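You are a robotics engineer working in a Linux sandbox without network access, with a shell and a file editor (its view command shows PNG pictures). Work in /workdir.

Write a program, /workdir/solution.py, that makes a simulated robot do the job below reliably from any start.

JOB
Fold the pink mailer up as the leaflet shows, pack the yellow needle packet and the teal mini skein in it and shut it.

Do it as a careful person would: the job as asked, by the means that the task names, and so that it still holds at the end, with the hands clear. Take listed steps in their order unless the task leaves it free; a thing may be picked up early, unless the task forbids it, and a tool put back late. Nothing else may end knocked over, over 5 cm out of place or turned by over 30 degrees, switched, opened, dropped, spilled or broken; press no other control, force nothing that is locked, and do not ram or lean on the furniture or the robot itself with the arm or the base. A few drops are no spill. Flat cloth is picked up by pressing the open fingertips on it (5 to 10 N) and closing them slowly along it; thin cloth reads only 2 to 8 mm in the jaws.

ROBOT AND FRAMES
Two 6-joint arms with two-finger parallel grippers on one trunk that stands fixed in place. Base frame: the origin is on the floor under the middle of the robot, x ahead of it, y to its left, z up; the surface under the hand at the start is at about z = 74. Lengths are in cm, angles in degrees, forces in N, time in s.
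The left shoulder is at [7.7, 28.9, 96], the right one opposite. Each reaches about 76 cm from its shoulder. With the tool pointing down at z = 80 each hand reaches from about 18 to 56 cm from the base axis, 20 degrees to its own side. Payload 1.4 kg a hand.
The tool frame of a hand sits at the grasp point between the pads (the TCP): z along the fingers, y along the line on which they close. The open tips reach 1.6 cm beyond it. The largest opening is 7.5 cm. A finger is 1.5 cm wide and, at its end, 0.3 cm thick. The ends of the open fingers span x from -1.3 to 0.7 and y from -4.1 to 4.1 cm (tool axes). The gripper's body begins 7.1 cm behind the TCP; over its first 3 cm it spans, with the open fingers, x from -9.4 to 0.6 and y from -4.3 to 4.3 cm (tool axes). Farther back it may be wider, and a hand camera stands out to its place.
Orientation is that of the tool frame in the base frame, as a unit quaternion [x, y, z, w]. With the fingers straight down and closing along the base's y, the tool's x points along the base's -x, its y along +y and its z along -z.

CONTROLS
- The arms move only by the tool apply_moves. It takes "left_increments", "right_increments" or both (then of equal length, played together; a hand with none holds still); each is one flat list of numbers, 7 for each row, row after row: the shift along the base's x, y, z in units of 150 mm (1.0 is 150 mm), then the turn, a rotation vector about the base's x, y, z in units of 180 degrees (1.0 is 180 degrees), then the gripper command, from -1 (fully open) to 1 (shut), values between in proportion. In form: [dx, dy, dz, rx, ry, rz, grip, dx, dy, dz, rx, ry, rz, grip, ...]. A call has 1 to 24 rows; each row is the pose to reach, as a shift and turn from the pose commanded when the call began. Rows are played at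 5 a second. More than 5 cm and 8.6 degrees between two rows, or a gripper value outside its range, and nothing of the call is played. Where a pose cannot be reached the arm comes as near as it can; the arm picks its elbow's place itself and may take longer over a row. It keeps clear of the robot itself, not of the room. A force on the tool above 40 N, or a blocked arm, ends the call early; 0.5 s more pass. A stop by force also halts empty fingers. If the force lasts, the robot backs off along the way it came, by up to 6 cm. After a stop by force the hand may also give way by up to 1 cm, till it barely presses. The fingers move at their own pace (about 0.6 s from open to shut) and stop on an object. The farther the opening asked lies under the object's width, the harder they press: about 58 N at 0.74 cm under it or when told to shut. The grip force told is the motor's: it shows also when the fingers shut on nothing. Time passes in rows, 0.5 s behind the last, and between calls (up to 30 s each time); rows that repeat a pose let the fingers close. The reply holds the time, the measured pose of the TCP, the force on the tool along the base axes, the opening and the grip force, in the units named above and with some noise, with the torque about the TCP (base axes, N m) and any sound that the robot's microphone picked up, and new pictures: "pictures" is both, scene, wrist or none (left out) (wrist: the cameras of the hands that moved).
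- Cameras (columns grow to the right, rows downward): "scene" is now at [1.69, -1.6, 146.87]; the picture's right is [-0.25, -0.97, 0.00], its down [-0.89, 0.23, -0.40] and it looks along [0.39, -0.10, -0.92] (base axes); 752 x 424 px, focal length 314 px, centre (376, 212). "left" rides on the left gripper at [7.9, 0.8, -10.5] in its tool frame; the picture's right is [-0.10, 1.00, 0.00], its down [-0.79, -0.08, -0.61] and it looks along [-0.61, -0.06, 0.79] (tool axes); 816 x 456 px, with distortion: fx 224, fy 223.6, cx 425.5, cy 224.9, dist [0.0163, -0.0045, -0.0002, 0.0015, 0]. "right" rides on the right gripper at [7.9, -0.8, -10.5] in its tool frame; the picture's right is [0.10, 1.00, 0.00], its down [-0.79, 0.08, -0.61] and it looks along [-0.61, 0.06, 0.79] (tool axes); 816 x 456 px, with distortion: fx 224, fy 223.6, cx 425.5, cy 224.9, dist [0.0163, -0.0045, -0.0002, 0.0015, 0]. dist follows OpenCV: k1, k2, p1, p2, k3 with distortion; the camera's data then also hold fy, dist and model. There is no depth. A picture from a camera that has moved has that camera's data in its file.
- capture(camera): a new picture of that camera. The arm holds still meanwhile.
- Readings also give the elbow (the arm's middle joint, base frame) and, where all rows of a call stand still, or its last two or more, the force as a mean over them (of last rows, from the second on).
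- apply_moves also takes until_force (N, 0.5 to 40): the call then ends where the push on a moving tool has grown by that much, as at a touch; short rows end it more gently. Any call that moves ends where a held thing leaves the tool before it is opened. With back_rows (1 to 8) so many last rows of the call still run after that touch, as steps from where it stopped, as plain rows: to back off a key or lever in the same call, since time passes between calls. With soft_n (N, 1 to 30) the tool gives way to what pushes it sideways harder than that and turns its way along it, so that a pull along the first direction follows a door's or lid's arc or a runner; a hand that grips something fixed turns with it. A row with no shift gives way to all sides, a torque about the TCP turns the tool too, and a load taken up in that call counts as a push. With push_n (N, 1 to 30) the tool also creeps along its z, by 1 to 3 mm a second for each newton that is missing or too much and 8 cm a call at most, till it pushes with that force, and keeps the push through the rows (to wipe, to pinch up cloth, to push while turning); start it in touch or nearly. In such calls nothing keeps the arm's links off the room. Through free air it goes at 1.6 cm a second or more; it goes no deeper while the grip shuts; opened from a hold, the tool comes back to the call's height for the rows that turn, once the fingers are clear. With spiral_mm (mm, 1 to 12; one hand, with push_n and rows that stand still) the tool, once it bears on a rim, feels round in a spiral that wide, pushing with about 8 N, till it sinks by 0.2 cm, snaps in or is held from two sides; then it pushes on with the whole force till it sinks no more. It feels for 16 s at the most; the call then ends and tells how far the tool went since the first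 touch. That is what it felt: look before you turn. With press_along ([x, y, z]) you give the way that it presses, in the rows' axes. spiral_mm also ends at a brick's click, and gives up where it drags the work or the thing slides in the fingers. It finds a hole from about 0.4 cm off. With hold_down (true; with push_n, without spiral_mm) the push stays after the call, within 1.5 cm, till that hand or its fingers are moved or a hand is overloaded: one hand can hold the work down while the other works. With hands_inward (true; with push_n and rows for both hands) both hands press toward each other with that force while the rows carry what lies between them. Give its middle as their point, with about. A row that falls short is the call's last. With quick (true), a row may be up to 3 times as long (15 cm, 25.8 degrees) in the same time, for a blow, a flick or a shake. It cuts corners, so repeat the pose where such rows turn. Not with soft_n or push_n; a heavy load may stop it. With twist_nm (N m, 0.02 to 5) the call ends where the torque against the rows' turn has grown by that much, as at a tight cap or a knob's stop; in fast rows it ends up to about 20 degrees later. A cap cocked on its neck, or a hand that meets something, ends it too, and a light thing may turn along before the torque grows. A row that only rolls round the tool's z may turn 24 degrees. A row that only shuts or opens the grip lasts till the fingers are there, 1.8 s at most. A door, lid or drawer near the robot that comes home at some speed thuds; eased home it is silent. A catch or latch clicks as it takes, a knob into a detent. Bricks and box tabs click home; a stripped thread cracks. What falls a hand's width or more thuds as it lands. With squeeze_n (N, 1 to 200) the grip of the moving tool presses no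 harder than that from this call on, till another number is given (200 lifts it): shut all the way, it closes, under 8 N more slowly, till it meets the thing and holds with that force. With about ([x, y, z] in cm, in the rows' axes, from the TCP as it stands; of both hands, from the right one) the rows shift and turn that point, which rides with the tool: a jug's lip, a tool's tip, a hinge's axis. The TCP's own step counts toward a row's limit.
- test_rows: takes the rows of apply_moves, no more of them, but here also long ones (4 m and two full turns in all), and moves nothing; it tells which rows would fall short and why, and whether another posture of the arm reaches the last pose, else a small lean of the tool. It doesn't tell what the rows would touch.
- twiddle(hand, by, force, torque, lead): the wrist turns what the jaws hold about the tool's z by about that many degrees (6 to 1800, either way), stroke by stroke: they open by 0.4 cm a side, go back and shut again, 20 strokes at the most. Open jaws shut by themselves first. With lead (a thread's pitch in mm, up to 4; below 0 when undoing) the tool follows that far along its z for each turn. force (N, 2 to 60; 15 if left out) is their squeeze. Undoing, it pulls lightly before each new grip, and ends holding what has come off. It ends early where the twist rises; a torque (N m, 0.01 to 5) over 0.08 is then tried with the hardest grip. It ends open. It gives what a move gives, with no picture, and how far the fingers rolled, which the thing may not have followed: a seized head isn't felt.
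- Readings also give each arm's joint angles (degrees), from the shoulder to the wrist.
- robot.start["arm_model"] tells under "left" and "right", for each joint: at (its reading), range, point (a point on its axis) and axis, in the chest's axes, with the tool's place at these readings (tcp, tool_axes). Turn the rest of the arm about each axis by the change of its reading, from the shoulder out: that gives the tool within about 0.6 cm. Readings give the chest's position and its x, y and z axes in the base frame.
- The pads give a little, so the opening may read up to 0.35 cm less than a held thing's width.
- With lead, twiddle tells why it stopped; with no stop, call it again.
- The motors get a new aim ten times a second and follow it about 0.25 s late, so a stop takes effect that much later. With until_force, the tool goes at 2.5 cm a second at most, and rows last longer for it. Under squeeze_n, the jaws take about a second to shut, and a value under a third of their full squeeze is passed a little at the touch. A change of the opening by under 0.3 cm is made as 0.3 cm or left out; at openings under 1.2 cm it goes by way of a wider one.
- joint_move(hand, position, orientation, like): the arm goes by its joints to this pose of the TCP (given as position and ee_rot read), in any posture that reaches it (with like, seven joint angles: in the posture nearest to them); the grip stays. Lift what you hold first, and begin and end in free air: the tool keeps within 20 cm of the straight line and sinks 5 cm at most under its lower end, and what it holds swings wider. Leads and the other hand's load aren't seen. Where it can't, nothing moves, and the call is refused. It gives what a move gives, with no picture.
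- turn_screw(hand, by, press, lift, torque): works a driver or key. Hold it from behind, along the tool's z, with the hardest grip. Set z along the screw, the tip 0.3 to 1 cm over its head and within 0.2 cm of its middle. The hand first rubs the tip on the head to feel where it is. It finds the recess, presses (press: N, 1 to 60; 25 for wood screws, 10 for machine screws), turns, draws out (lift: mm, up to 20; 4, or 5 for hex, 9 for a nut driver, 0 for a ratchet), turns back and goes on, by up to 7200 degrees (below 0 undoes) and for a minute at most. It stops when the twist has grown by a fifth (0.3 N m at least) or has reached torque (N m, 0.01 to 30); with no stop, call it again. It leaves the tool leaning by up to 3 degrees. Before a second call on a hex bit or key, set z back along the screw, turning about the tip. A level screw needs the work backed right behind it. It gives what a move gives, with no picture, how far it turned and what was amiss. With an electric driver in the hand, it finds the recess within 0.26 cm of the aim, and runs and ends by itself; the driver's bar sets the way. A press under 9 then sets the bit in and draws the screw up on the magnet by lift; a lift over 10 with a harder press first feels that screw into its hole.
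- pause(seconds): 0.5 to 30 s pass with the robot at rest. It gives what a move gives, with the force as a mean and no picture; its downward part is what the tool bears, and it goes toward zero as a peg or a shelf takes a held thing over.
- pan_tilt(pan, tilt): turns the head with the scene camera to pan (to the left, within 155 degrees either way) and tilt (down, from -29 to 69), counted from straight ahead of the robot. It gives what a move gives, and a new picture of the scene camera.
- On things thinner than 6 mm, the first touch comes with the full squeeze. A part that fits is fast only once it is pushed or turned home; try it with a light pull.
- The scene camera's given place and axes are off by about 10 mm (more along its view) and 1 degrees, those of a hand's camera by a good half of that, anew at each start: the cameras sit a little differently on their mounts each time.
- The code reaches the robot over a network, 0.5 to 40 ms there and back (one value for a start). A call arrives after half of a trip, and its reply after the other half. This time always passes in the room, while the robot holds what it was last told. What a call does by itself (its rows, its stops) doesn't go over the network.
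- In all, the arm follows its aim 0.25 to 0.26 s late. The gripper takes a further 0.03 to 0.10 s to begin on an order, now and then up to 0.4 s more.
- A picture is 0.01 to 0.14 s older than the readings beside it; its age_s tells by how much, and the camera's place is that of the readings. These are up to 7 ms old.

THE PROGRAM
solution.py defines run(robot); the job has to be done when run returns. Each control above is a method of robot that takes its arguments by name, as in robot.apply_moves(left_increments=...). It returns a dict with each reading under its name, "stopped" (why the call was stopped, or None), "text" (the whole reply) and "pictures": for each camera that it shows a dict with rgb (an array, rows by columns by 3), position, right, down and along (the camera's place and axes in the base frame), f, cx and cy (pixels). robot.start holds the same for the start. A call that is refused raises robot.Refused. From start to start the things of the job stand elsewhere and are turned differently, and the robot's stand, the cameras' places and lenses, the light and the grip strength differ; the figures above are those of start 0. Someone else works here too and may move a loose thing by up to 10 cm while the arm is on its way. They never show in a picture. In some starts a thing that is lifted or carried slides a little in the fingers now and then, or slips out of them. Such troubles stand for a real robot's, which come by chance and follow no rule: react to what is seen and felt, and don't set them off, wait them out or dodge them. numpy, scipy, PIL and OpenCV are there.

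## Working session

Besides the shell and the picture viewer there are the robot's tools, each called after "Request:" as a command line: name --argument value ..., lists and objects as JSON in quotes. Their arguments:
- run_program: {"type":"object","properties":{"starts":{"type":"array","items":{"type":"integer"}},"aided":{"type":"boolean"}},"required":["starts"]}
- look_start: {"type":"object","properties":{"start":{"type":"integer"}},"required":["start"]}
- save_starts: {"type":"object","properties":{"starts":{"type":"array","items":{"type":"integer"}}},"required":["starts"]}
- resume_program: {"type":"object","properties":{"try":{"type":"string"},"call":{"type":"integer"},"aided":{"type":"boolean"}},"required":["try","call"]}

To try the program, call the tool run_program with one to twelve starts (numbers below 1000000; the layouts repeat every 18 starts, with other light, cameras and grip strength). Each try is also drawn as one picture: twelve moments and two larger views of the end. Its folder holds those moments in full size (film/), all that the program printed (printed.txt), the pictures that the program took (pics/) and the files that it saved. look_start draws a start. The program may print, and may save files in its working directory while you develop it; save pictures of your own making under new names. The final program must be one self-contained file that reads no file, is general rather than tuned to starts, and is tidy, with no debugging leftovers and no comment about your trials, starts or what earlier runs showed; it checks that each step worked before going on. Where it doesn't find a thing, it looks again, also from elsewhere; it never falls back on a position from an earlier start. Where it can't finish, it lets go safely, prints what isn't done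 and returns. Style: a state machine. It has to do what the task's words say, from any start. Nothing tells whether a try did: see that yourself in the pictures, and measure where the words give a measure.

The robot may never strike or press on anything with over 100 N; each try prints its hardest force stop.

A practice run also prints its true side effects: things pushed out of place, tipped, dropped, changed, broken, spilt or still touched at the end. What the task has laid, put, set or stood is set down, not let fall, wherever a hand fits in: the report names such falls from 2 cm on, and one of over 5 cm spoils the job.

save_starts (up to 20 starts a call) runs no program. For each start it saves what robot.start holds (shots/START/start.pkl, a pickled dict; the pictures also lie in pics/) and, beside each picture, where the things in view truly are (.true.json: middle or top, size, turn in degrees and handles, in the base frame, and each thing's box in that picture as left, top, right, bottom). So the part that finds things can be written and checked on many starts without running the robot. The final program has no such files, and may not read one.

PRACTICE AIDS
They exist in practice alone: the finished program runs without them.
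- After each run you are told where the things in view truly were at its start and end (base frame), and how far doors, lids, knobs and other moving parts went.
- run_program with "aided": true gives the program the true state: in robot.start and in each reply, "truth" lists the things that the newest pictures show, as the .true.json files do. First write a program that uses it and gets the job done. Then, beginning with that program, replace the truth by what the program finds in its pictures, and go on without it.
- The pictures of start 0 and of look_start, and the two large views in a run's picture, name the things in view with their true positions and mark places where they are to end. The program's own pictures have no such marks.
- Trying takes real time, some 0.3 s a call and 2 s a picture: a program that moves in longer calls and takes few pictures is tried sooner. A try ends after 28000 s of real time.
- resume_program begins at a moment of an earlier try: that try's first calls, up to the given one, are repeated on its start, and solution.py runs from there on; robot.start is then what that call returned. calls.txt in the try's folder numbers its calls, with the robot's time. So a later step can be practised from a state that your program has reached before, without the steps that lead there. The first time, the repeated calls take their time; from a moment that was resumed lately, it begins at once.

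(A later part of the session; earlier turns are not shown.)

```bash
cd /workdir && sed -n 1,380p job.py
```

```text
from lib3 import *

# ---------------------------------------------------------------- the job
# Points and attitudes are written for the right hand; Rig.on mirrors them for the left.

SQUARE = -90.
WALLS_X, TRAY_X = 44.5, 36.5
HINGE = np.array([0, 5.9, 6.455])
PALM = np.array([.4, 0, -7.])
HAND_CORNERS = np.array([[x, y, z] for x, z in ((.6, -6.3), (-9.4, -6.3), (-9.4, -9.5), (10.4, -10.4), (10.4, -13.3))
                         for y in ((-1.5, 1.5) if x > 1 else (-4.3, 4.3))])


def cos_sin(degrees):
    return np.cos(np.radians(degrees)), np.sin(np.radians(degrees))


def item_pose(place, tilt, height, width):
    """The hand's pose at an item that lies at x, y, yaw; tilt is its orientation relative to the item."""
    R = turn(2, place[2]) @ tilt
    return Pose([place[0], place[1], TABLE + height] - R @ TIP, R, width)


def differ(first, second, distance, angle):
    """Whether two places (x, y, yaw) of an item differ by more than this."""
    return np.hypot(*(first - second)[:2]) > distance or abs(wrap(2 * (first[2] - second[2]))) > 2 * angle


def side_wall_point(angles, distance):
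    """u, v, z of a point on the inner side wall, this far from its crease, and the wall's direction there."""
    point, direction = np.array([9.33, 0, CARD / 2]), 0
    for angle, length in zip(angles, (6.3, .7, distance)):
        direction += angle
        point = point + length * np.insert(cos_sin(direction), 1, 0)
    return point, direction


def plan_mask(polygons, margin):
    """What these polygons cover from above, with a margin in cm, on the grid PLAN_X, PLAN_Y."""
    mask = np.zeros(PLAN_X.shape, np.uint8)
    for polygon in polygons:
        cv2.fillPoly(mask, [np.round(2 * (polygon[:, 1::-1] - [PLAN_Y[0, 0], PLAN_X[0, 0]])).astype(np.int32)], 1)
    return cv2.dilate(mask, cv2.getStructuringElement(cv2.MORPH_ELLIPSE, (int(4 * margin) + 1,) * 2)) > 0


class Job(Rig):
    """State machine. Each state does one step; then the robot looks, and what it sees decides the next state."""

    def __init__(self, robot):
        super().__init__(robot)
        self.items, self.locked, self.tries = {}, set(), {}
        self.outcomes, self.exits, self.clicks = [{}], {}, 0
        self.table, self.flat_x, self.near_edge = None, None, None

    def call(self, control, **arguments):
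        reply = super().call(control, **arguments)
        self.clicks += reply['text'].count('click')
        return reply

    # ------------------------------------------------------------ state machine

    def run(self):
        state = self.next_state()
        while state:
            self.tries[state] = self.tries.get(state, 0) + 1
            if self.tries[state] > (9 if state == ('align',) else 5):
                return print('Not done: gave up at the step', *state)
            self.step(state)
            state = self.next_state()
        print('Done: the mailer is folded, packed and shut.')

    def step(self, state):
        self.outcomes = [{}]
        try:
            getattr(self, state[0])(*state[1:])
        except Trouble as trouble:
            print(*state, 'was cut short:', trouble)
            self.back_off()
        self.withdraw()
        if self.table is not None:
            self.review()

    def next_state(self):
        angle, tried = self.belief.angle, lambda *state: self.tries.get(state, 0)
        if self.table is None:
            return 'explore',
        if not tried('calibrate'):
            return 'calibrate',
        if len(self.locked) == 2 and angle('lid') > 84 and all(map(self.is_packed, ITEMS)):
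            return None
        for name in ITEMS:
            if name not in self.items:
                return 'search', name
            if not self.is_packed(name) and self.is_in_the_way(name):
                return 'park', name
        if angle('back') < 20:
            return ('lift_back',) if self.stands_at(self.flat_x, 1.3, 3) else ('align',)
        if not self.locked:
            if angle('back') < 62 or angle('front') < 30 and not self.stands_at(WALLS_X, 3, 8):
                return 'set_back',
            if angle('front') < 62:
                return 'raise_front',
        if len(self.locked) < 2:
            if not self.stands_at(WALLS_X + 1, 4, 9):
                return 'shift', WALLS_X
            sides = [side for side in ('right', 'left') if side not in self.locked]
            for side in sides:
                if min(angle(side + ' back ear'), angle(side + ' front ear')) < 60:
                    return 'fold_ears', side
            if not tried('square_up'):
                return 'square_up',
            return 'roll_side', sides[0]
        if angle('flap') < 45:
            return 'bend_flap',
        for side in ('right', 'left'):
            if angle(side + ' wing') < 87:
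                return 'bend_wing', side
        if not self.stands_at(TRAY_X, 2, 6):
            return 'shift', TRAY_X
        for name in ITEMS:
            if not self.is_packed(name):
                return 'pack', name
        return 'shut',

    def stands_at(self, x, within, within_yaw):
        pose = self.belief.x[Belief.POSE]
        return abs(pose[0] - x) < within and abs(pose[1]) < 1.5 * within and abs(wrap(pose[5] - SQUARE)) < within_yaw

    def foresee(self, *outcomes):
        """Notes how the step may leave the panels; it may also leave them as they are."""
        self.outcomes = [*outcomes, {panel: self.belief.angle(panel) for panel in outcomes[0]}]

    # ------------------------------------------------------------ looking

    def lookout(self, side):
        """A pose beside the mailer from which the hand's camera sees all of it."""
        x, y = self.belief.frame()[0][:2]
        R = turn(2, SQUARE) @ attitude(10, 20, 10)
        R = R if side == 'right' else R * np.outer([1, -1, 1], [1, -1, 1])
        tip = [np.clip(x, 34, 47) - 5, np.clip(y, -10, 10) + 19 * SIGN[side], TABLE + 14]
        return Pose(tip - R @ TIP, R, 7.5)

    def move_aside(self):
        self.move(squeeze=200, **{side: Pose([28, 40 * s, 102], DOWN, 7.5) for side, s in SIGN.items()})

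    def back_off(self):
        """Eases off, loosens the grip and draws back each hand that has no way out of its own."""
        for side, arm in self.arms.items():
            if side not in self.exits:
                now = self.pose(side).moved(width=min(7.5, self.reading[side + '_grip_width'] + 1.5))
                try:
                    self.move(step=1.5, squeeze=200, **{side: [now, now.moved([0, 0, 3] - 5 * now.R[:, 2])]})
                except Trouble as trouble:
                    print('Could not draw back:', trouble)

    def withdraw(self):
        """Takes the working hand away from the mailer, then the one that holds it."""
        for side in sorted(SIGN, key=lambda side: side in self.exits):
            for path in self.exits.pop(side, []) + [self.lookout(side)]:
                try:
                    self.move(step=1.5 if isinstance(path, list) else 3, squeeze=200, **{side: path})
                except Trouble as trouble:
                    print('Could not withdraw:', trouble)
        for side in SIGN:
            self.get_in_step(side)

    def review(self):
        """Finds out where the mailer and the items are and how the panels stand."""
        belief = self.belief
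        views = [self.view(camera) for camera in ('scene', 'left', 'right')]
        belief.unsettle(1.5)
        belief.choose(views, self.outcomes)
        if belief.misfit(views[0]) > .12:
            belief.locate(views[0])
            belief.choose(views, self.outcomes)
        for name in ITEMS:
            place = find_item(name, [(views[0], *belief.camera(views[0]))])
            if place is not None and (name not in self.items or differ(place, self.items[name], 2, 15)):
                self.items[name] = place

    def glance(self, side):
        """Looks again just before a touch, through the hand's own camera."""
        view = self.view(side)
        if self.belief.misfit(view) > .12:
            raise Trouble('the mailer is no longer where it was')
        self.belief.loosen(.2, .5)
        self.belief.update([view])

    def explore(self):
        """Finds the blank, and how much of the table is free."""
        self.move_aside()
        pan, tilt = ((0, 60), (0, 50), (20, 60), (-20, 60), (0, 68))[self.tries['explore',] - 1]
        self.call('pan_tilt', pan=pan, tilt=tilt)
        view = self.view('scene')
        self.belief.locate(view)
        self.belief.fit_silhouette([view], {})
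        if self.belief.misfit(view) > .12:
            raise Trouble('the blank is not in view')
        seen = view.plan(np.any(list(view.colours.values()), 0), *self.belief.camera(view)) > .5
        seen = cv2.morphologyEx(seen.astype('u1'), cv2.MORPH_CLOSE, np.ones((5, 5), 'u1'))
        seen = cv2.morphologyEx(seen, cv2.MORPH_OPEN, np.ones((9, 9), 'u1'))
        outline = max(cv2.findContours(seen, cv2.RETR_EXTERNAL, cv2.CHAIN_APPROX_SIMPLE)[0], key=cv2.contourArea)
        self.table = cv2.fillPoly(np.zeros_like(seen), [cv2.convexHull(outline)], 1) > 0
        ahead, strip = PLAN_X[:, 0], abs(PLAN_Y[0]) < 13
        self.near_edge = ahead[self.table[:, strip].all(1).argmax()]
        far = np.append(ahead[(ahead > 56) & (seen[:, strip].mean(1) < .85)], 90)[0]
        self.flat_x = float(np.clip(max(min(far - 32, 32.5), self.near_edge + 5), 30.5, 34))

    def calibrate(self):
        """Looks at the flat blank from many sides to learn how far hands and cameras are from their readings."""
        belief, views = self.belief, []
        x, y = belief.frame()[0][:2]
        middle = np.array([np.clip(x, 37, 42), np.clip(y, -6, 6), TABLE])
        for side, s in SIGN.items():
            own = []
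            for u, v, z, yaw, inward, ahead in ((10, -3, 13, 20, 0, 0), (9, 1, 8, 80, 15, 0), (6, 3, 7, 40, 35, 10),
                                                (6, 0, 8, -10, 30, 0), (9, 0, 7, 0, -10, 20), (12, 3, 18, 90, 40, -5)):
                R = turn(2, SQUARE) @ attitude(yaw, inward, ahead) * np.outer([1, -s, 1], [1, -s, 1])
                self.move(**{side: Pose(middle + [v, s * u, z] - R @ TIP, R, 7.5)})
                own.append(self.view(side))
            self.move(**{side: self.lookout(side)})
            belief.learn_finger_ends(own)
            views += own
        views.append(self.view('scene'))
        belief.loosen(1, 2)
        before = belief.x.copy(), belief.cov.copy()
        for view in views[::-1]:
            belief.update([view], (12, 8, 5, 3, 3), belief.aim_camera(view))
        start, (belief.x, belief.cov) = belief.x, before
        belief.x, belief.cov, _ = belief.fit(views, (8, 5, 3, 3), start)

    # ------------------------------------------------------------ the items

    def is_packed(self, name):
        origin, frame = self.belief.frame()
        u, v = (self.items[name][:2] - origin[:2]) @ frame[:2, :2] if name in self.items else (99, 99)
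        return len(self.locked) == 2 and abs(u) < 8 and abs(v) < 5.3

    def work_area(self):
        """Where the mailer and the hands will pass, on the grid PLAN_X, PLAN_Y."""
        area = (abs(PLAN_Y) < 28) | (abs(PLAN_Y) < 35) & (PLAN_X > 42)
        if self.belief.angle('back') < 20:
            now, trial = self.belief.x[Belief.POSE], self.belief.x.copy()
            for part in np.linspace(0, 1, 13):
                trial[Belief.POSE] = now + part * ([self.flat_x, 0, *now[2:5], SQUARE] - now)
                area |= plan_mask(self.belief.polygons(trial), 1.5)
        return area

    def is_in_the_way(self, name):
        if self.choose_grasp(name) is None:
            return True
        return len(self.locked) < 2 and np.any(self.work_area() & plan_mask(item_faces(name, self.items[name]), 0))

    def reaches(self, side, pose):
        """Whether the arm gets to this pose with room to spare and clear of the robot's stand."""
        q, corners = self.joints_for(side, pose), pose.p + HAND_CORNERS @ pose.R.T
        return joint_margin(q) > 4 and q[2] > 28 and not np.any((corners[:, 0] < 17.5) & (corners[:, 2] < 87))

    def meets_mailer(self, pose):
        """Whether a hand in this pose is too near to a raised panel."""
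        origin, frame = self.belief.frame()
        rim = rim_points(np.zeros(3), self.belief.x[Belief.ANGLES])[1]
        x, y, z = ((origin + rim[rim[:, 2] > 1] @ frame.T - pose.p) @ pose.R).T
        beside = (x > np.maximum(1.3 * z - 3.5, -10.5)) & (x < np.where(z < -9, 11.5, 1.5))
        return np.any(beside & (abs(y) < 6) & (z < 2.5))

    def choose_grasp(self, name, spot=None):
        """The hand, flip and tilt that suit best to carry the item to a spot, else to the tray; None if none does."""
        place, options = self.items[name], []
        side = 'left' if place[1] > 0 else 'right'
        ways = itertools.product((0, 180), (15, 0, 32, -15, 45, -32), (0, 10, -10, 20, -20, 30, -30))
        for flip, lean, sway in ways if spot else ((0, 32, 0), (180, 32, 0)):
            tilt = turn(2, flip) @ turn(0, sway) @ turn(1, -lean) @ DOWN
            low, high = item_pose(place, tilt, .8, 6.5), item_pose(place, tilt, 7, 6.5)
            goal = item_pose((*(spot or (TRAY_X - 1, 18 * SIGN[side])), -flip), tilt, .8, 6.5)
            path = [high] + [low.toward(goal, part) for part in np.linspace(0, 1, 9)]
            if all(self.reaches(side, pose) for pose in path) and not any(map(self.meets_mailer, (low, high))):
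                options.append((abs(lean - 15) + 5 * abs(sway) + abs(wrap(place[2] + flip)) / 4, flip, tilt))
        return (side, *min(options, key=lambda option: option[0])[1:]) if options else None

    def take(self, name, grasp):
        """Grips the item where it lies and lifts it a little; tells where that was."""
        if grasp is None:
            raise Trouble(f'no hand gets at the {name}')
        side, _, tilt = grasp
        place = self.items.pop(name)
        self.move(**{side: item_pose(place, tilt, 7, 6.5)})
        view = self.view(side)
        found = find_item(name, [(view, *self.belief.camera(view))])
        if found is not None:
            self.items[name] = found.copy()
            found[2] = place[2] + wrap(2 * (found[2] - place[2])) / 2
        if found is None or differ(found, place, 3, 20):
            raise Trouble(f'the {name} is no longer where it was')
        self.move(step=1.5, **{side: [item_pose(found, tilt, height, 6.5) for height in (4, .8)]})
        self.move(squeeze=18, **{side: item_pose(found, tilt, .8, 0)})
        del self.items[name]
        if not 1.2 < self.reading[side + '_grip_width'] < 4.5:
            raise Trouble(f'the {name} is not in the jaws')
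        self.move(step=1.5, carrying=True, **{side: item_pose(found, tilt, 2.3, 0)})
        return found

    def set_down(self, name, side, place, tilt):
        self.move(step=2, carrying=True, **{side: item_pose(place, tilt, 2.3, 0)})
        self.move(step=.7, carrying=True, **{side: item_pose(place, tilt, .8, 0)})
        self.move(squeeze=200, **{side: item_pose(place, tilt, .8, 6.5)})
        self.move(**{side: item_pose(place, tilt, 8, 6.5)})
        self.items[name] = np.array(place, float)

    def search(self, name):
        """Looks for an item that is not in view, with the arms out of the way and then from the hands."""
        attempt = self.tries['search', name] - 1
        self.move(**{side: Pose([(28, 20, 36)[attempt % 3], (40, 48, 24)[attempt % 3] * s, 102], DOWN, 7.5)
                     for side, s in SIGN.items()})
        views = [self.view(camera) for camera in ('scene', 'left', 'right')]
        place = find_item(name, [(view, *self.belief.camera(view)) for view in views])
        if place is not None:
            self.items[name], self.tries['search', name] = place, 0

    def park(self, name):
        """Sets the item down beside the work, where it is easy to take again."""
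        s = 1 if self.items[name][1] > 0 else -1
        taken = ~self.table | self.work_area()
        for other in set(self.items) - {name}:
            taken |= plan_mask(item_faces(other, self.items[other]), 5)
        crowded = cv2.blur(taken.astype('f4'), (13, 23))
        cost = np.hypot(2 * (PLAN_X - 37), PLAN_Y - 38 * s) + 300 * crowded + 100 * (PLAN_X < 36)
        spot = PLAN_X.flat[cost.argmin()], PLAN_Y.flat[cost.argmin()]
        grasp = self.choose_grasp(name, spot)
        self.take(name, grasp)
        side, flip, tilt = grasp
        self.set_down(name, side, (*spot, -flip), tilt)

    def pack(self, name):
        """Carries the item over the side wall and lays it on the tray's floor; if that fails, brings it back."""
        self.foresee({side + ' wing': self.belief.angle(side + ' wing') - 6 for side in SIGN})
        grasp = self.choose_grasp(name)
        place = self.take(name, grasp)
        side, _, tilt = grasp
        origin, frame = self.belief.frame()
        u, opening = 2.5, self.reading[side + '_grip_width'] + 1.4
        for other in filter(self.is_packed, self.items):
            u = 2.5 * SIGN[side] * np.sign((self.items[other][:2] - origin[:2]) @ frame[:2, 0])

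        def at(u, v, z, width=0.):
            return self.on(side, (u, v, z), attitude(0, 0, 32), width)

        try:
            self.glance('scene')
            self.move(step=2, carrying=True, **{side: [at(18, -1, 2.3), at(17, -2, 6), at(15, -3.5, 8.5),
                                                       at(u, -3.5, 8.5), at(u, -.6, 8.2), at(u, .4, 7)]})
            self.move(step=1, carrying=True, **{side: at(u, .4, 1.1)})
            if self.miss(side)[2] > .8:
                raise Trouble(f'the {name} does not get down to the floor')
        except Trouble:
            if self.reading[side + '_grip_width'] > 1.2:
                now = self.pose(side)
                now = now.moved((0, 0, max(0, TABLE + 10 - now.p[2])), 0)
                self.move(step=2, carrying=True, **{side: [now, item_pose(place, tilt, 8.5, 0)]})
                self.set_down(name, side, place, tilt)
            raise
        self.move(squeeze=200, **{side: at(u, .4, 1.1, opening)})
        self.move(**{side: [at(u, -1, 6, opening), at(u, -3.5, 10, opening), at(14, -3.5, 12, opening)]})

    # ------------------------------------------------------------ holding and moving the mailer

    def align(self):
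        """One stroke that drags the flat blank toward its working place, under two fingertips."""
        now = self.belief.x[Belief.POSE][[0, 1, 5]]
        way = np.array([self.flat_x, 0, SQUARE]) - now
        way *= min(1, 38 / max(abs(way[2]), 1))
        spots = np.array([(u, v, 0) for u in np.arange(-20, 21, 2.5) for v in np.arange(-10, 28, 2.5)])
        room = cv2.erode(PANEL_MASKS.any(0).astype('u1'), np.ones((31, 31), 'u1'))
        spots = spots[room[(10 * spots[:, 1] + 150).astype(int), (10 * spots[:, 0] + 250).astype(int)] > 0]
        tracks = np.array([spots @ turn(2, yaw).T + [x, y, TABLE + CARD] for x, y, yaw in
                           now + np.outer(np.linspace(0, 1, 7), way)])
        x, y = tracks[..., 0], tracks[..., 1]
        strain = np.maximum(max(29, self.near_edge + 2) - x, x - 45).max(0).clip(0)
        apart = (y[:, :, None] - y[:, None, :]).min(0)
        worth = -abs(apart - 26) - 4 * (strain[:, None] + strain) - .3 * abs(y[3][:, None] + y[3])
```

```bash
cd /workdir && sed -n 380,740p job.py
```

```text
        worth = -abs(apart - 26) - 4 * (strain[:, None] + strain) - .3 * abs(y[3][:, None] + y[3])
        chosen = dict(zip(SIGN, np.unravel_index(worth.argmax(), worth.shape)))

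        def press(side, k, height=0., force=(0, 0, 0)):
            point = tracks[k, chosen[side]]
            R = turn(1, -np.interp(point[0], (36, 52), (0, 28))) @ turn(0, -10 * SIGN[side]) @ DOWN
            return Pose(point + [0, 0, height] - R @ TIP, R, 0, force)

        def pull(side, k):
            return 6 * (.5 * unit(tracks[k, chosen[side]] - tracks[k - 1, chosen[side]]) - [0, 0, 1])

        self.move(**{side: [press(side, 0, 8), press(side, 0, 3)] for side in SIGN})
        self.glance('right')
        self.move(step=.7, **{side: [press(side, 0, .2), press(side, 0, 0, (0, 0, -6))] for side in SIGN})
        self.move(step=1, **{side: [press(side, k, 0, pull(side, k)) for k in range(1, 7)] for side in SIGN})
        self.move(step=1, **{side: press(side, 6, 0, pull(side, 6) - 3 * self.miss(side) * [1, 1, 0]) for side in SIGN})
        self.belief.place(*now + way, 1, 3)
        self.move(step=1, **{side: [press(side, 6, .3), press(side, 6, 5)] for side in SIGN})

    def hold_base(self, side, u, v, R=attitude(90, 35, 8), force=10, enter=-1):
        """Pins the base to the table with the shut fingers; they come down where the wrist misses the flap."""
        def at(u, v, z, force=0):
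            return self.on(side, (u, v, z), R, 0, (0, 0, -force))

        self.move(**{side: [at(u + 5, enter, 11), at(u, enter, 3.5), at(u, v, 2)]})
        self.exits[side] = [[at(u, v, .4), at(u, v, 2), at(u, v - 1, 5)], at(u + 5, -1, 11)]
        self.move(step=.17, **{side: [at(u, v, .9), at(u, v, .2, force)]})

    def hold_tray(self, side, x):
        """Grips the front wall, slides the tray to this distance from the robot and presses it down."""
        def at(width, z=3.2, force=0):
            return self.on(side, (2.6, -5.9, z), attitude(90, 42, 0), width, (0, 0, -force))

        self.move(**{side: at(4, 10)})
        self.glance(side)
        self.move(step=1.5, **{side: at(4)})
        self.move(squeeze=200, **{side: at(0)})
        if not self.stands_at(x, 1, 3):
            self.belief.place(x, 0, SQUARE, .4, 1.5)
            self.move(step=1.5, **{side: at(0)})
        self.exits[side] = [[at(0), at(4)], at(4, 10)]
        self.move(**{side: at(0, force=10)})

    def shift(self, x):
        self.hold_tray('left', x)

    def feel_table(self, side, pose, tip=TIP):
        """The height at which this fingertip just clears the table."""
        self.move(step=.6, **{side: [pose, pose.moved(force=(0, 0, -4))]})
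        now = self.pose(side)
        return (now.p + now.R @ (tip * [1, -SIGN[side], 1]))[2] - TABLE + .2

    def pinch_up(self, side, crease, away, length, R, finger, top, squeeze=14, press=23, behind=.7):
        """Lifts a flat panel's edge: one finger pins the card behind the crease, the other closes on the edge."""
        away = np.array([*away, 0.])
        anchor, axis = np.array([*crease, .2]) - behind * away, np.cross(away, [0, 0, 1])

        def at(angle, width=None, force=0, height=0):
            edge = length * np.array(cos_sin(angle)) + [behind, -CARD]
            tilted = spin(axis * np.degrees(np.arctan2(edge[1], edge[0]))) @ R
            tip = fingertip(finger, width or np.linalg.norm(edge) - .15)
            return self.on(side, anchor + [0, 0, height], tilted, width or 3, (0, 0, -force), tip)

        self.move(**{side: [at(0, 7.5, height=8), at(0, 7.5, height=2.5)]})
        self.glance(side)
        self.move(step=.5, **{side: at(0, 7.5, height=.6)})
        self.move(step=.15, **{side: at(0, 7.5, press - 4)})
        self.move(step=.5, squeeze=squeeze, **{side: at(0, force=press - 4)})
        self.move(step=.4, **{side: [at(angle, force=press) for angle in np.linspace(0, top, 7)[1:]]})
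        self.wait(12)
        pose = self.arms[side].aim
        self.move(squeeze=200, **{side: pose.moved(width=7.5)})
        self.move(**{side: pose.moved((0, 0, 4), 7.5)})

    # ------------------------------------------------------------ back and front wall

    def lift_back(self):
        """Slides a finger under the lid's right wing and swings lid and back wall up by it."""
        self.foresee({'back': 45, 'lid': 1, 'right wing': 13}, {'back': 0, 'lid': 0, 'right wing': 10})
        lower, R = fingertip(-1, 7.5), turn(2, -12) @ attitude(0, 66)

        def flat(u, z):
            return self.on('right', (u, 18.7, z), R, 7.5, tip=lower)

        def swung(angle, u, force=2.3):
            c, s = cos_sin(angle)
            return self.on('right', (u, 5.9 + 13 * c, 13 * s), turn(0, angle / 2) @ R, 7.5,
                           (0, -force * s, force * c), lower)

        if self.belief.angle('right wing') < 8 or self.tries['lift_back',] > 2:
            self.pinch_up('right', (8.2, 19), (1, 0), 5.48, attitude(0, 0, 28), 1, 35, behind=.9)
        self.move(right=flat(17, 4))
        self.hold_base('left', 2, 0, attitude(75, 26, 20), 12)
        floor = self.feel_table('right', flat(15.5, .6), lower)
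        self.move(step=.7, right=[flat(15, floor), flat(11.2, floor)])
        self.move(step=1.5, right=[swung(4, 10, 1.5), swung(10, 8.5)] + [swung(angle, 8) for angle in range(27, 96, 17)])
        self.wait(5)
        self.move(step=1.5, right=[swung(80, 8, 0), swung(60, 8, 0), swung(42, 9, 0), swung(42, 18, 0)])

    def set_back(self):
        """Takes the back wall by its ear, draws the blank away from the robot and overfolds the wall."""
        self.foresee({'back': 82, 'lid': 0, 'right back ear': 0}, {'back': 55, 'lid': 0, 'right back ear': 0})
        now = self.belief.angle('back')

        def at(angle, lean=None, width=0, out=0, force=0):
            R, (c, s) = attitude(-90, 30, (lean or angle) - 90), cos_sin(angle)
            return self.on('right', [12.2, 5.9 + 3.5 * c, .15 + 3.5 * s] - out * R[:, 2], R, width, (0, 0, -force))

        lean = max(now, 68)
        self.move(right=[self.on('right', (24, 6, 13), attitude(-10, 35, 5), 5), at(now, lean, 5, 8)])
        self.glance('right')
        self.move(step=1, right=at(now, lean, 5))
        self.move(squeeze=200, right=at(max(now, 55), lean))
        self.move(right=at(max(now, 72)))
        self.belief.place(WALLS_X, 0, SQUARE, 1, 3)
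        self.move(step=1, right=at(85))
        self.move(step=1, right=[at(angle, force=2) for angle in (100, 120, 135, 143)])
        self.wait(15)
        self.move(step=1, right=[at(angle) for angle in (120, 100, 82)])
        self.move(right=[at(82, width=4), at(82, width=4, out=8), self.on('right', (24, 2, 13), attitude(-30, 25, 5))])

    def raise_front(self):
        """Slides a finger under the front wall's edge and overfolds the wall."""
        self.foresee({'front': 84}, {'front': 45}, {'front': 9})
        now = self.belief.angle('front')

        def at(angle, force, gap=0):
            ahead, inward = np.interp(angle, (10, 50), (38, 45)), np.interp(angle, (20, 110), (8, 38))
            depth, width = np.interp(angle, (50, 100), (.7, 1.1)), np.interp(angle, (60, 130), (2.2, 1.3))
            (c, s), (along, up) = cos_sin(angle), cos_sin(max(angle, 90 - ahead))
            normal = np.array([0, up, along])
            point = [6, -5.9 - 6.26 * c + depth * along - gap, .15 + 6.26 * s - depth * up] - .3 * normal
            point[2] = max(point[2], floor)
            return self.on('right', point, attitude(90, inward, ahead), width, force * normal, fingertip(1, width))

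        def holder(push):
            return self.on('left', (-3, 2, .2), attitude(90, 35, 2), 0, (0, -push, -10))

        floor, start = .7, max(now, 9)
        if now < 14:
            self.move(right=self.on('right', (10, -8, 10), attitude(60, 20), 7.5))
            self.pinch_up('right', (6, -5.9), (0, -1), 6.26, attitude(90, 25), -1, 28, 19, 25, .75)
        self.move(right=at(9, 0, 1).moved((0, 0, 3 + start / 10), 2.2))
        self.hold_base('left', -3, 2, attitude(90, 35, 2), enter=-4)
        floor = self.feel_table('right', at(9, 0, 1), fingertip(1, 2.2))
        self.move(step=.7, right=at(9, 0, 1))
        self.move(step=.5, right=at(9, 3), left=holder(1))
        self.move(step=.8, right=[at(angle, 5.5) for angle in (13, 20, *range(30, 141, 10))], left=holder(2))
        self.wait(15)
        self.move(step=1, right=[at(angle, 0) for angle in range(140, 59, -20)], left=holder(0))
        self.move(right=self.arms['right'].aim.moved((-1, 0, 3)))

    # ------------------------------------------------------------ ears and side walls

    def fold_ears(self, side):
        """Pushes the two ears of one side round from behind, well past the right angle."""
        ears = {1: side + ' back ear', -1: side + ' front ear'}
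        walls = {wall: min(self.belief.angle(wall), 76) for wall in ('front', 'back')}
        self.foresee(*({ears[1]: back, ears[-1]: front, **walls} for back, front in ((85, 85), (85, 0), (0, 85))))

        def at(end, angle, force=0, shift=(0, 0, 0)):
            c, s = cos_sin(angle)
            ahead = np.interp(angle, (0, 140), (0, 25) if end > 0 else (22, -8))
            inward = np.interp(angle, (0, 60), (40, 30)) if end > 0 else 30
            point = np.add([9 + 4.3 * c + .5 * s, end * (6.3 - 4.3 * s + .5 * c), 2.6], shift)
            return self.on(side, point, attitude(-75, inward, ahead), 0, (-force * s, -force * c * end, 0))

        self.hold_base(OTHER[side], 2, .5)
        for end, ear in ears.items():
            if self.belief.angle(ear) > 60:
                continue
            if end > 0:
                self.move(**{side: [at(end, -26, shift=(8, -4, 7)), at(end, -26, shift=(5, 0, 1))]})
            else:
                self.move(**{side: at(end, -16, shift=(0, 0, 6))})
            self.move(step=1.5, **{side: at(end, -26 if end > 0 else -16)})
            self.move(step=.8, **{side: [at(end, angle, 2) for angle in (15, 30, 45, 60, 75, 90, 110, 125, 143)]})
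            self.wait(10)
            self.move(step=1.2, **{side: [at(end, angle) for angle in (120, 100, 80, 55)]})
            self.move(**{side: at(end, 55, shift=(2, 0, 6))})

    def square_up(self):
        """Pulls back and front wall upright by two ears, so that the side walls will roll over the ears."""
        self.foresee({'back': 84, 'front': 84})
        grips = {side: (end, self.belief.angle(wall), self.belief.angle(f'{side} {wall} ear'))
                 for side, end, wall in (('left', 1, 'back'), ('right', -1, 'front'))}

        def at(side, width, upright, out=0, force=0):
            end, wall, ear = grips[side]
            tilt, ear = turn(0, 0 if upright else end * (wall - 90)), 90 if upright else ear
            R, (c, s) = tilt @ turn(2, end * (90 - ear)) @ attitude(0, 0, 42 if end > 0 else 20), cos_sin(ear)
            point = [0, end * 5.9, .15] + tilt @ [9 + 3.4 * c, -end * 3.4 * s, 3.2] - out * R[:, 2]
            return self.on(side, point, R, width, (0, 0, -force))

        self.move(**{side: at(side, 3.5, False, 7) for side in SIGN})
        self.move(step=1.2, **{side: at(side, 3.5, False) for side in SIGN})
        self.move(squeeze=200, **{side: at(side, 0, False) for side in SIGN})
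        self.move(step=.5, **{side: at(side, 0, True, force=5) for side in SIGN})
        self.wait(5)
        self.move(**{side: [at(side, 3, True), at(side, 3, True, 7)] for side in SIGN})

    def roll_side(self, side):
        """Scoops up the side panels, rolls them over the ears and presses the tabs into their slots."""
        panels = [side + ' outer', side + ' top', side + ' inner']
        self.foresee(*(dict(zip(panels, angles)) for angles in ((90, 88, 92), (50, 40, 45), (0, 5, 5))))

        def scoop(outer, bend, gap=0., force=0., depth=.9):
            point, direction = side_wall_point((outer, bend / 2, bend / 2), 6.07)
            c, s = cos_sin(max(direction, 51))
            point += [gap - depth * c + .45 * s, -.5, -depth * s - .45 * c]
            point[2] = max(point[2], floor)
            return self.on(side, point, attitude(0, 52), 0, (-force * s, 0, force * c))

        def roll(angles, distance, inward, ahead, width, force, pull=0., v=-.5):
            point, direction = side_wall_point(angles, distance)
            c, s = cos_sin(direction)
            return self.on(side, point + [.35 * s, v, -.35 * c], turn(1, inward) @ attitude(0, 0, ahead), width,
                           (pull * c - force * s, 0, pull * s + force * c), fingertip(1, width))

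        floor = .8
        self.pinch_up(side, (16.33, -2), (1, 0), 6.07, attitude(0, 0, 28), 1, 36, press=22, behind=.5)
        self.move(**{side: self.lookout(side)})
        if self.locked:
            self.hold_tray(OTHER[side], WALLS_X)
        else:
            self.hold_base(OTHER[side], 3, .5)
        self.move(**{side: scoop(0, 12, 1.2).moved((0, 0, 4), 0)})
        self.belief.expect(side + ' inner', 12, 4)
        self.glance(side)
        floor = self.feel_table(side, scoop(0, 12, 1.2))
        self.move(step=.5, **{side: [scoop(0, 8, 1), scoop(0, 10, 0, 1), scoop(5, 22, 0, 1.5), scoop(15, 26, 0, 1.5)]})
        self.move(step=.8, **{side: [
            scoop(25, 28, 0, 1.5, 1.1), roll((40, 14, 14), 4.6, 50, 10, 0, 1.5), roll((55, 8, 20), 3.8, 48, 20, 3.5, 2),
            roll((70, 8, 20), 2.9, 46, 25, 7.5, 2.5, -1), roll((88, 8, 20), 2, 45, 28, 7.5, 3, -1)]})
        self.move(step=.5, **{side: [
            roll((90, 25, 22), 2.1, 42, 30, 7.5, 5, 1), roll((90, 50, 22), 2.3, 36, 30, 7.5, 5.5, 1.5),
            roll((90, 75, 24), 2.5, 28, 30, 6.6, 5.5, 1.5), roll((90, 95, 30), 2.8, 18, 32, 5.6, 5, 1.5)]})
        self.wait(6)
        self.move(step=.6, **{side: [roll((90, 95, 48), 3.3, 6, 36, 4.4, 3, 1, .6),
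                                     roll((90, 92, 58), 3.8, 0, 38, 3.7, 2, 0, 1.2)]})
        self.press_tabs(side)

    def press_tabs(self, side):
        """Swings the inner wall home with the jaws and presses on the wall's top with the palm, till both tabs click."""
        def palm(width, height=0.):
            pose = self.on(side, (min(9.65 - width / 2, 9), -3.3, 7.3 + height), attitude(0, 0, 48), tip=PALM)
            return pose.moved(width=width, force=push)

        def bear(width, wanted, squeeze):
            for _ in range(3):
                missing = [0, 0, -wanted] + np.array(self.reading[side + '_force'])
                push[:] += np.clip(.8 * missing, [-3, -3, -12], [3, 3, 6])
                self.move(step=.3, squeeze=squeeze, **{side: palm(width)})
                if self.reading[side + '_force'][2] > wanted - 3:
                    break

        push, self.clicks = np.zeros(3), 0
        self.move(step=1, squeeze=200, **{side: palm(3.7, .6)})
        self.move(step=.4, **{side: palm(0, .3)})
        self.wait(2)
        if self.reading[side + '_grip_width'] < .55:
            raise Trouble('the side wall is not between the jaws')
        self.move(step=.3, squeeze=7, **{side: palm(0)})
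        bear(0, 26, 7)
        for width, squeeze in ((1.25, 200), (0, 200), (0, 7)) * 4:
            self.wait(3)
            if self.clicks >= 2:
                self.locked.add(side)
                self.outcomes = [{'back': 88, 'front': 88}]
                for panel in ('outer', 'top', 'inner', 'back ear', 'front ear'):
                    self.belief.expect(f'{side} {panel}', 90, .02)
                bear(1.25, 26, 200)
                self.wait(8)
                break
            bear(width, 28, squeeze)
        push[:] = 0
        self.move(step=1, squeeze=200, **{side: [palm(1.5), palm(2.6, 1)]})
        self.move(**{side: palm(2.6, 7)})

    # ------------------------------------------------------------ the lid

    def lid_lean(self):
        return self.belief.angle('back') + self.belief.angle('lid') - 90

    def bend_flap(self):
        """Takes the tuck flap by its corner and creases it, leaning the lid back to make room for the hand."""
        self.foresee({'flap': 62, 'lid': -10}, {'flap': 25, 'lid': -5})

        def at(lid, flap, width=0., out=0):
            tilt = turn(0, lid + flap)
            R = tilt @ attitude(90, 55, 0)
            return self.on('right', HINGE + turn(0, lid) @ [0, 0, 11.43] + tilt @ [5, 0, 1.6] - out * R[:, 2], R, width)

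        self.hold_tray('left', TRAY_X)
        lid, flap = self.lid_lean(), self.belief.angle('flap')
        self.move(right=[self.on('right', (19, 2, 20), attitude(60, 35, 0), 3.5), at(lid, flap, 3.5, 6)])
        self.glance('right')
        self.move(step=1.5, right=at(lid, flap, 3.5))
        self.move(squeeze=200, right=at(lid, flap))
        self.move(step=1.5, right=[at(lid + part * (-35 - lid), flap + part * (115 - flap))
                                   for part in np.linspace(.1, 1, 10)])
        self.wait(3)
        self.move(step=1.5, right=[at(-15, 90), at(-5, 75), at(0, 62)])
        self.move(right=[at(0, 60, 3), at(0, 60, 3, 8), self.on('right', (19, 0, 20), attitude(60, 35, 0))])

    def bend_wing(self, side):
        """Pushes a wing round from behind, well past the right angle, following the lid as it gives way."""
        self.foresee({side + ' wing': 91, 'lid': -10}, {side + ' wing': 55, 'lid': -10})

        def at(angle, force=0, out=0):
            give = np.interp(angle, (0, 25, 65, 95, 130), (0, .9, 1, .55, 0)) * most if force else 0
            (c, s), tilt = cos_sin(angle), turn(0, self.lid_lean() - 1 + give)
            point, R = np.array([8.2 + 4.1 * c + .3 * s, .3 * c - 4.1 * s, 4.4]), tilt @ attitude(90, 72, 0)
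            width = 5.5 if angle < 100 else np.interp(angle, (100, 125), (.8, 0)) - point[1]
            return self.on(side, HINGE + tilt @ point - out * R[:, 2], R, width, (-force * s, -force * max(c, 0), 0),
                           fingertip(-1, width))

        most = np.interp(self.belief.angle(side + ' wing'), (3, 12, 45), (14, 6, 1))
        self.hold_tray(OTHER[side], TRAY_X)
        self.move(**{side: [self.on(side, (21, 6, 14), attitude(90, 55, 0), 5.5), at(-22, out=5)]})
        self.glance(side)
        self.move(step=1.5, **{side: at(-22)})
        self.move(step=.8, **{side: [at(angle, 3) for angle in (*range(5, 160, 10), 160)]})
        self.wait(5 + 8 * self.tries['bend_wing', side])
        self.move(step=1.5, **{side: [at(angle) for angle in (140, 120, 100, 80)]})
        self.move(**{side: at(80, out=8)})

    def shut(self):
        """Pinches flap and lid between two fingertips, swings the flap in behind the front wall, presses the lid home."""
        self.foresee({'lid': 91, 'flap': 88}, {'lid': 45, 'flap': 72}, {'lid': 15, 'flap': 70})

        def fork(lid, flap, width=None, force=3, height=0.):
            pitch = np.interp(lid, (-10, 0, 10, 20, 30, 40, 69), (-5, -18, -18, -15, -3, 10, 40))
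            normal, crease = turn(0, lid)[:, 1], HINGE + turn(0, lid) @ [0, 0, 11.43]
            point = crease + turn(0, lid + flap) @ [0, CARD / 2, 4.4]
            width = width or ((crease - point) @ normal + CARD / 2) / (turn(0, pitch)[:, 1] @ normal)
            return self.on('right', point + [0, 0, height], attitude(90, 38, pitch), width, (0, 0, -force),
                           TIP + [0, width / 2, 0])

        def press(lid, ahead, width, force):
            return self.on('right', HINGE + turn(0, lid) @ [0, CARD / 2, 7], attitude(90, 38, ahead), width,
                           (0, 0, -force), TIP - [0, width / 2, 0])

        lid, flap = self.lid_lean(), self.belief.angle('flap')
        self.move(right=[self.on('right', (14, 2, 24), attitude(70, 30, 0), 7), fork(lid, flap, 7, 0, 2.5)])
        self.glance('right')
        self.move(step=.6, right=[fork(lid, flap, 7, 0), fork(lid + 3, (flap + 98) / 2, 7, 2), fork(lid + 7, 98, 7)])
        self.move(step=.6, right=[fork(lid + 10, 102)] + [
            fork(angle, np.interp(angle, (10, 20, 40, 50), (104, 108, 118, 120)))
            for angle in (10, 20, 30, 40, 50, 58, 64, 69) if angle > lid + 14])
        self.move(step=.6, right=[press(69, 22, 5.2, 3), press(71, 8, 7.5, 4), press(78, 5, 7.5, 5), press(88, 5, 7.5, 5)])
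        self.wait(12)
        self.move(step=1, right=press(90, 5, 7.5, 0).moved((0, 0, 5)))


def run(robot):
    Job(robot).run()
```

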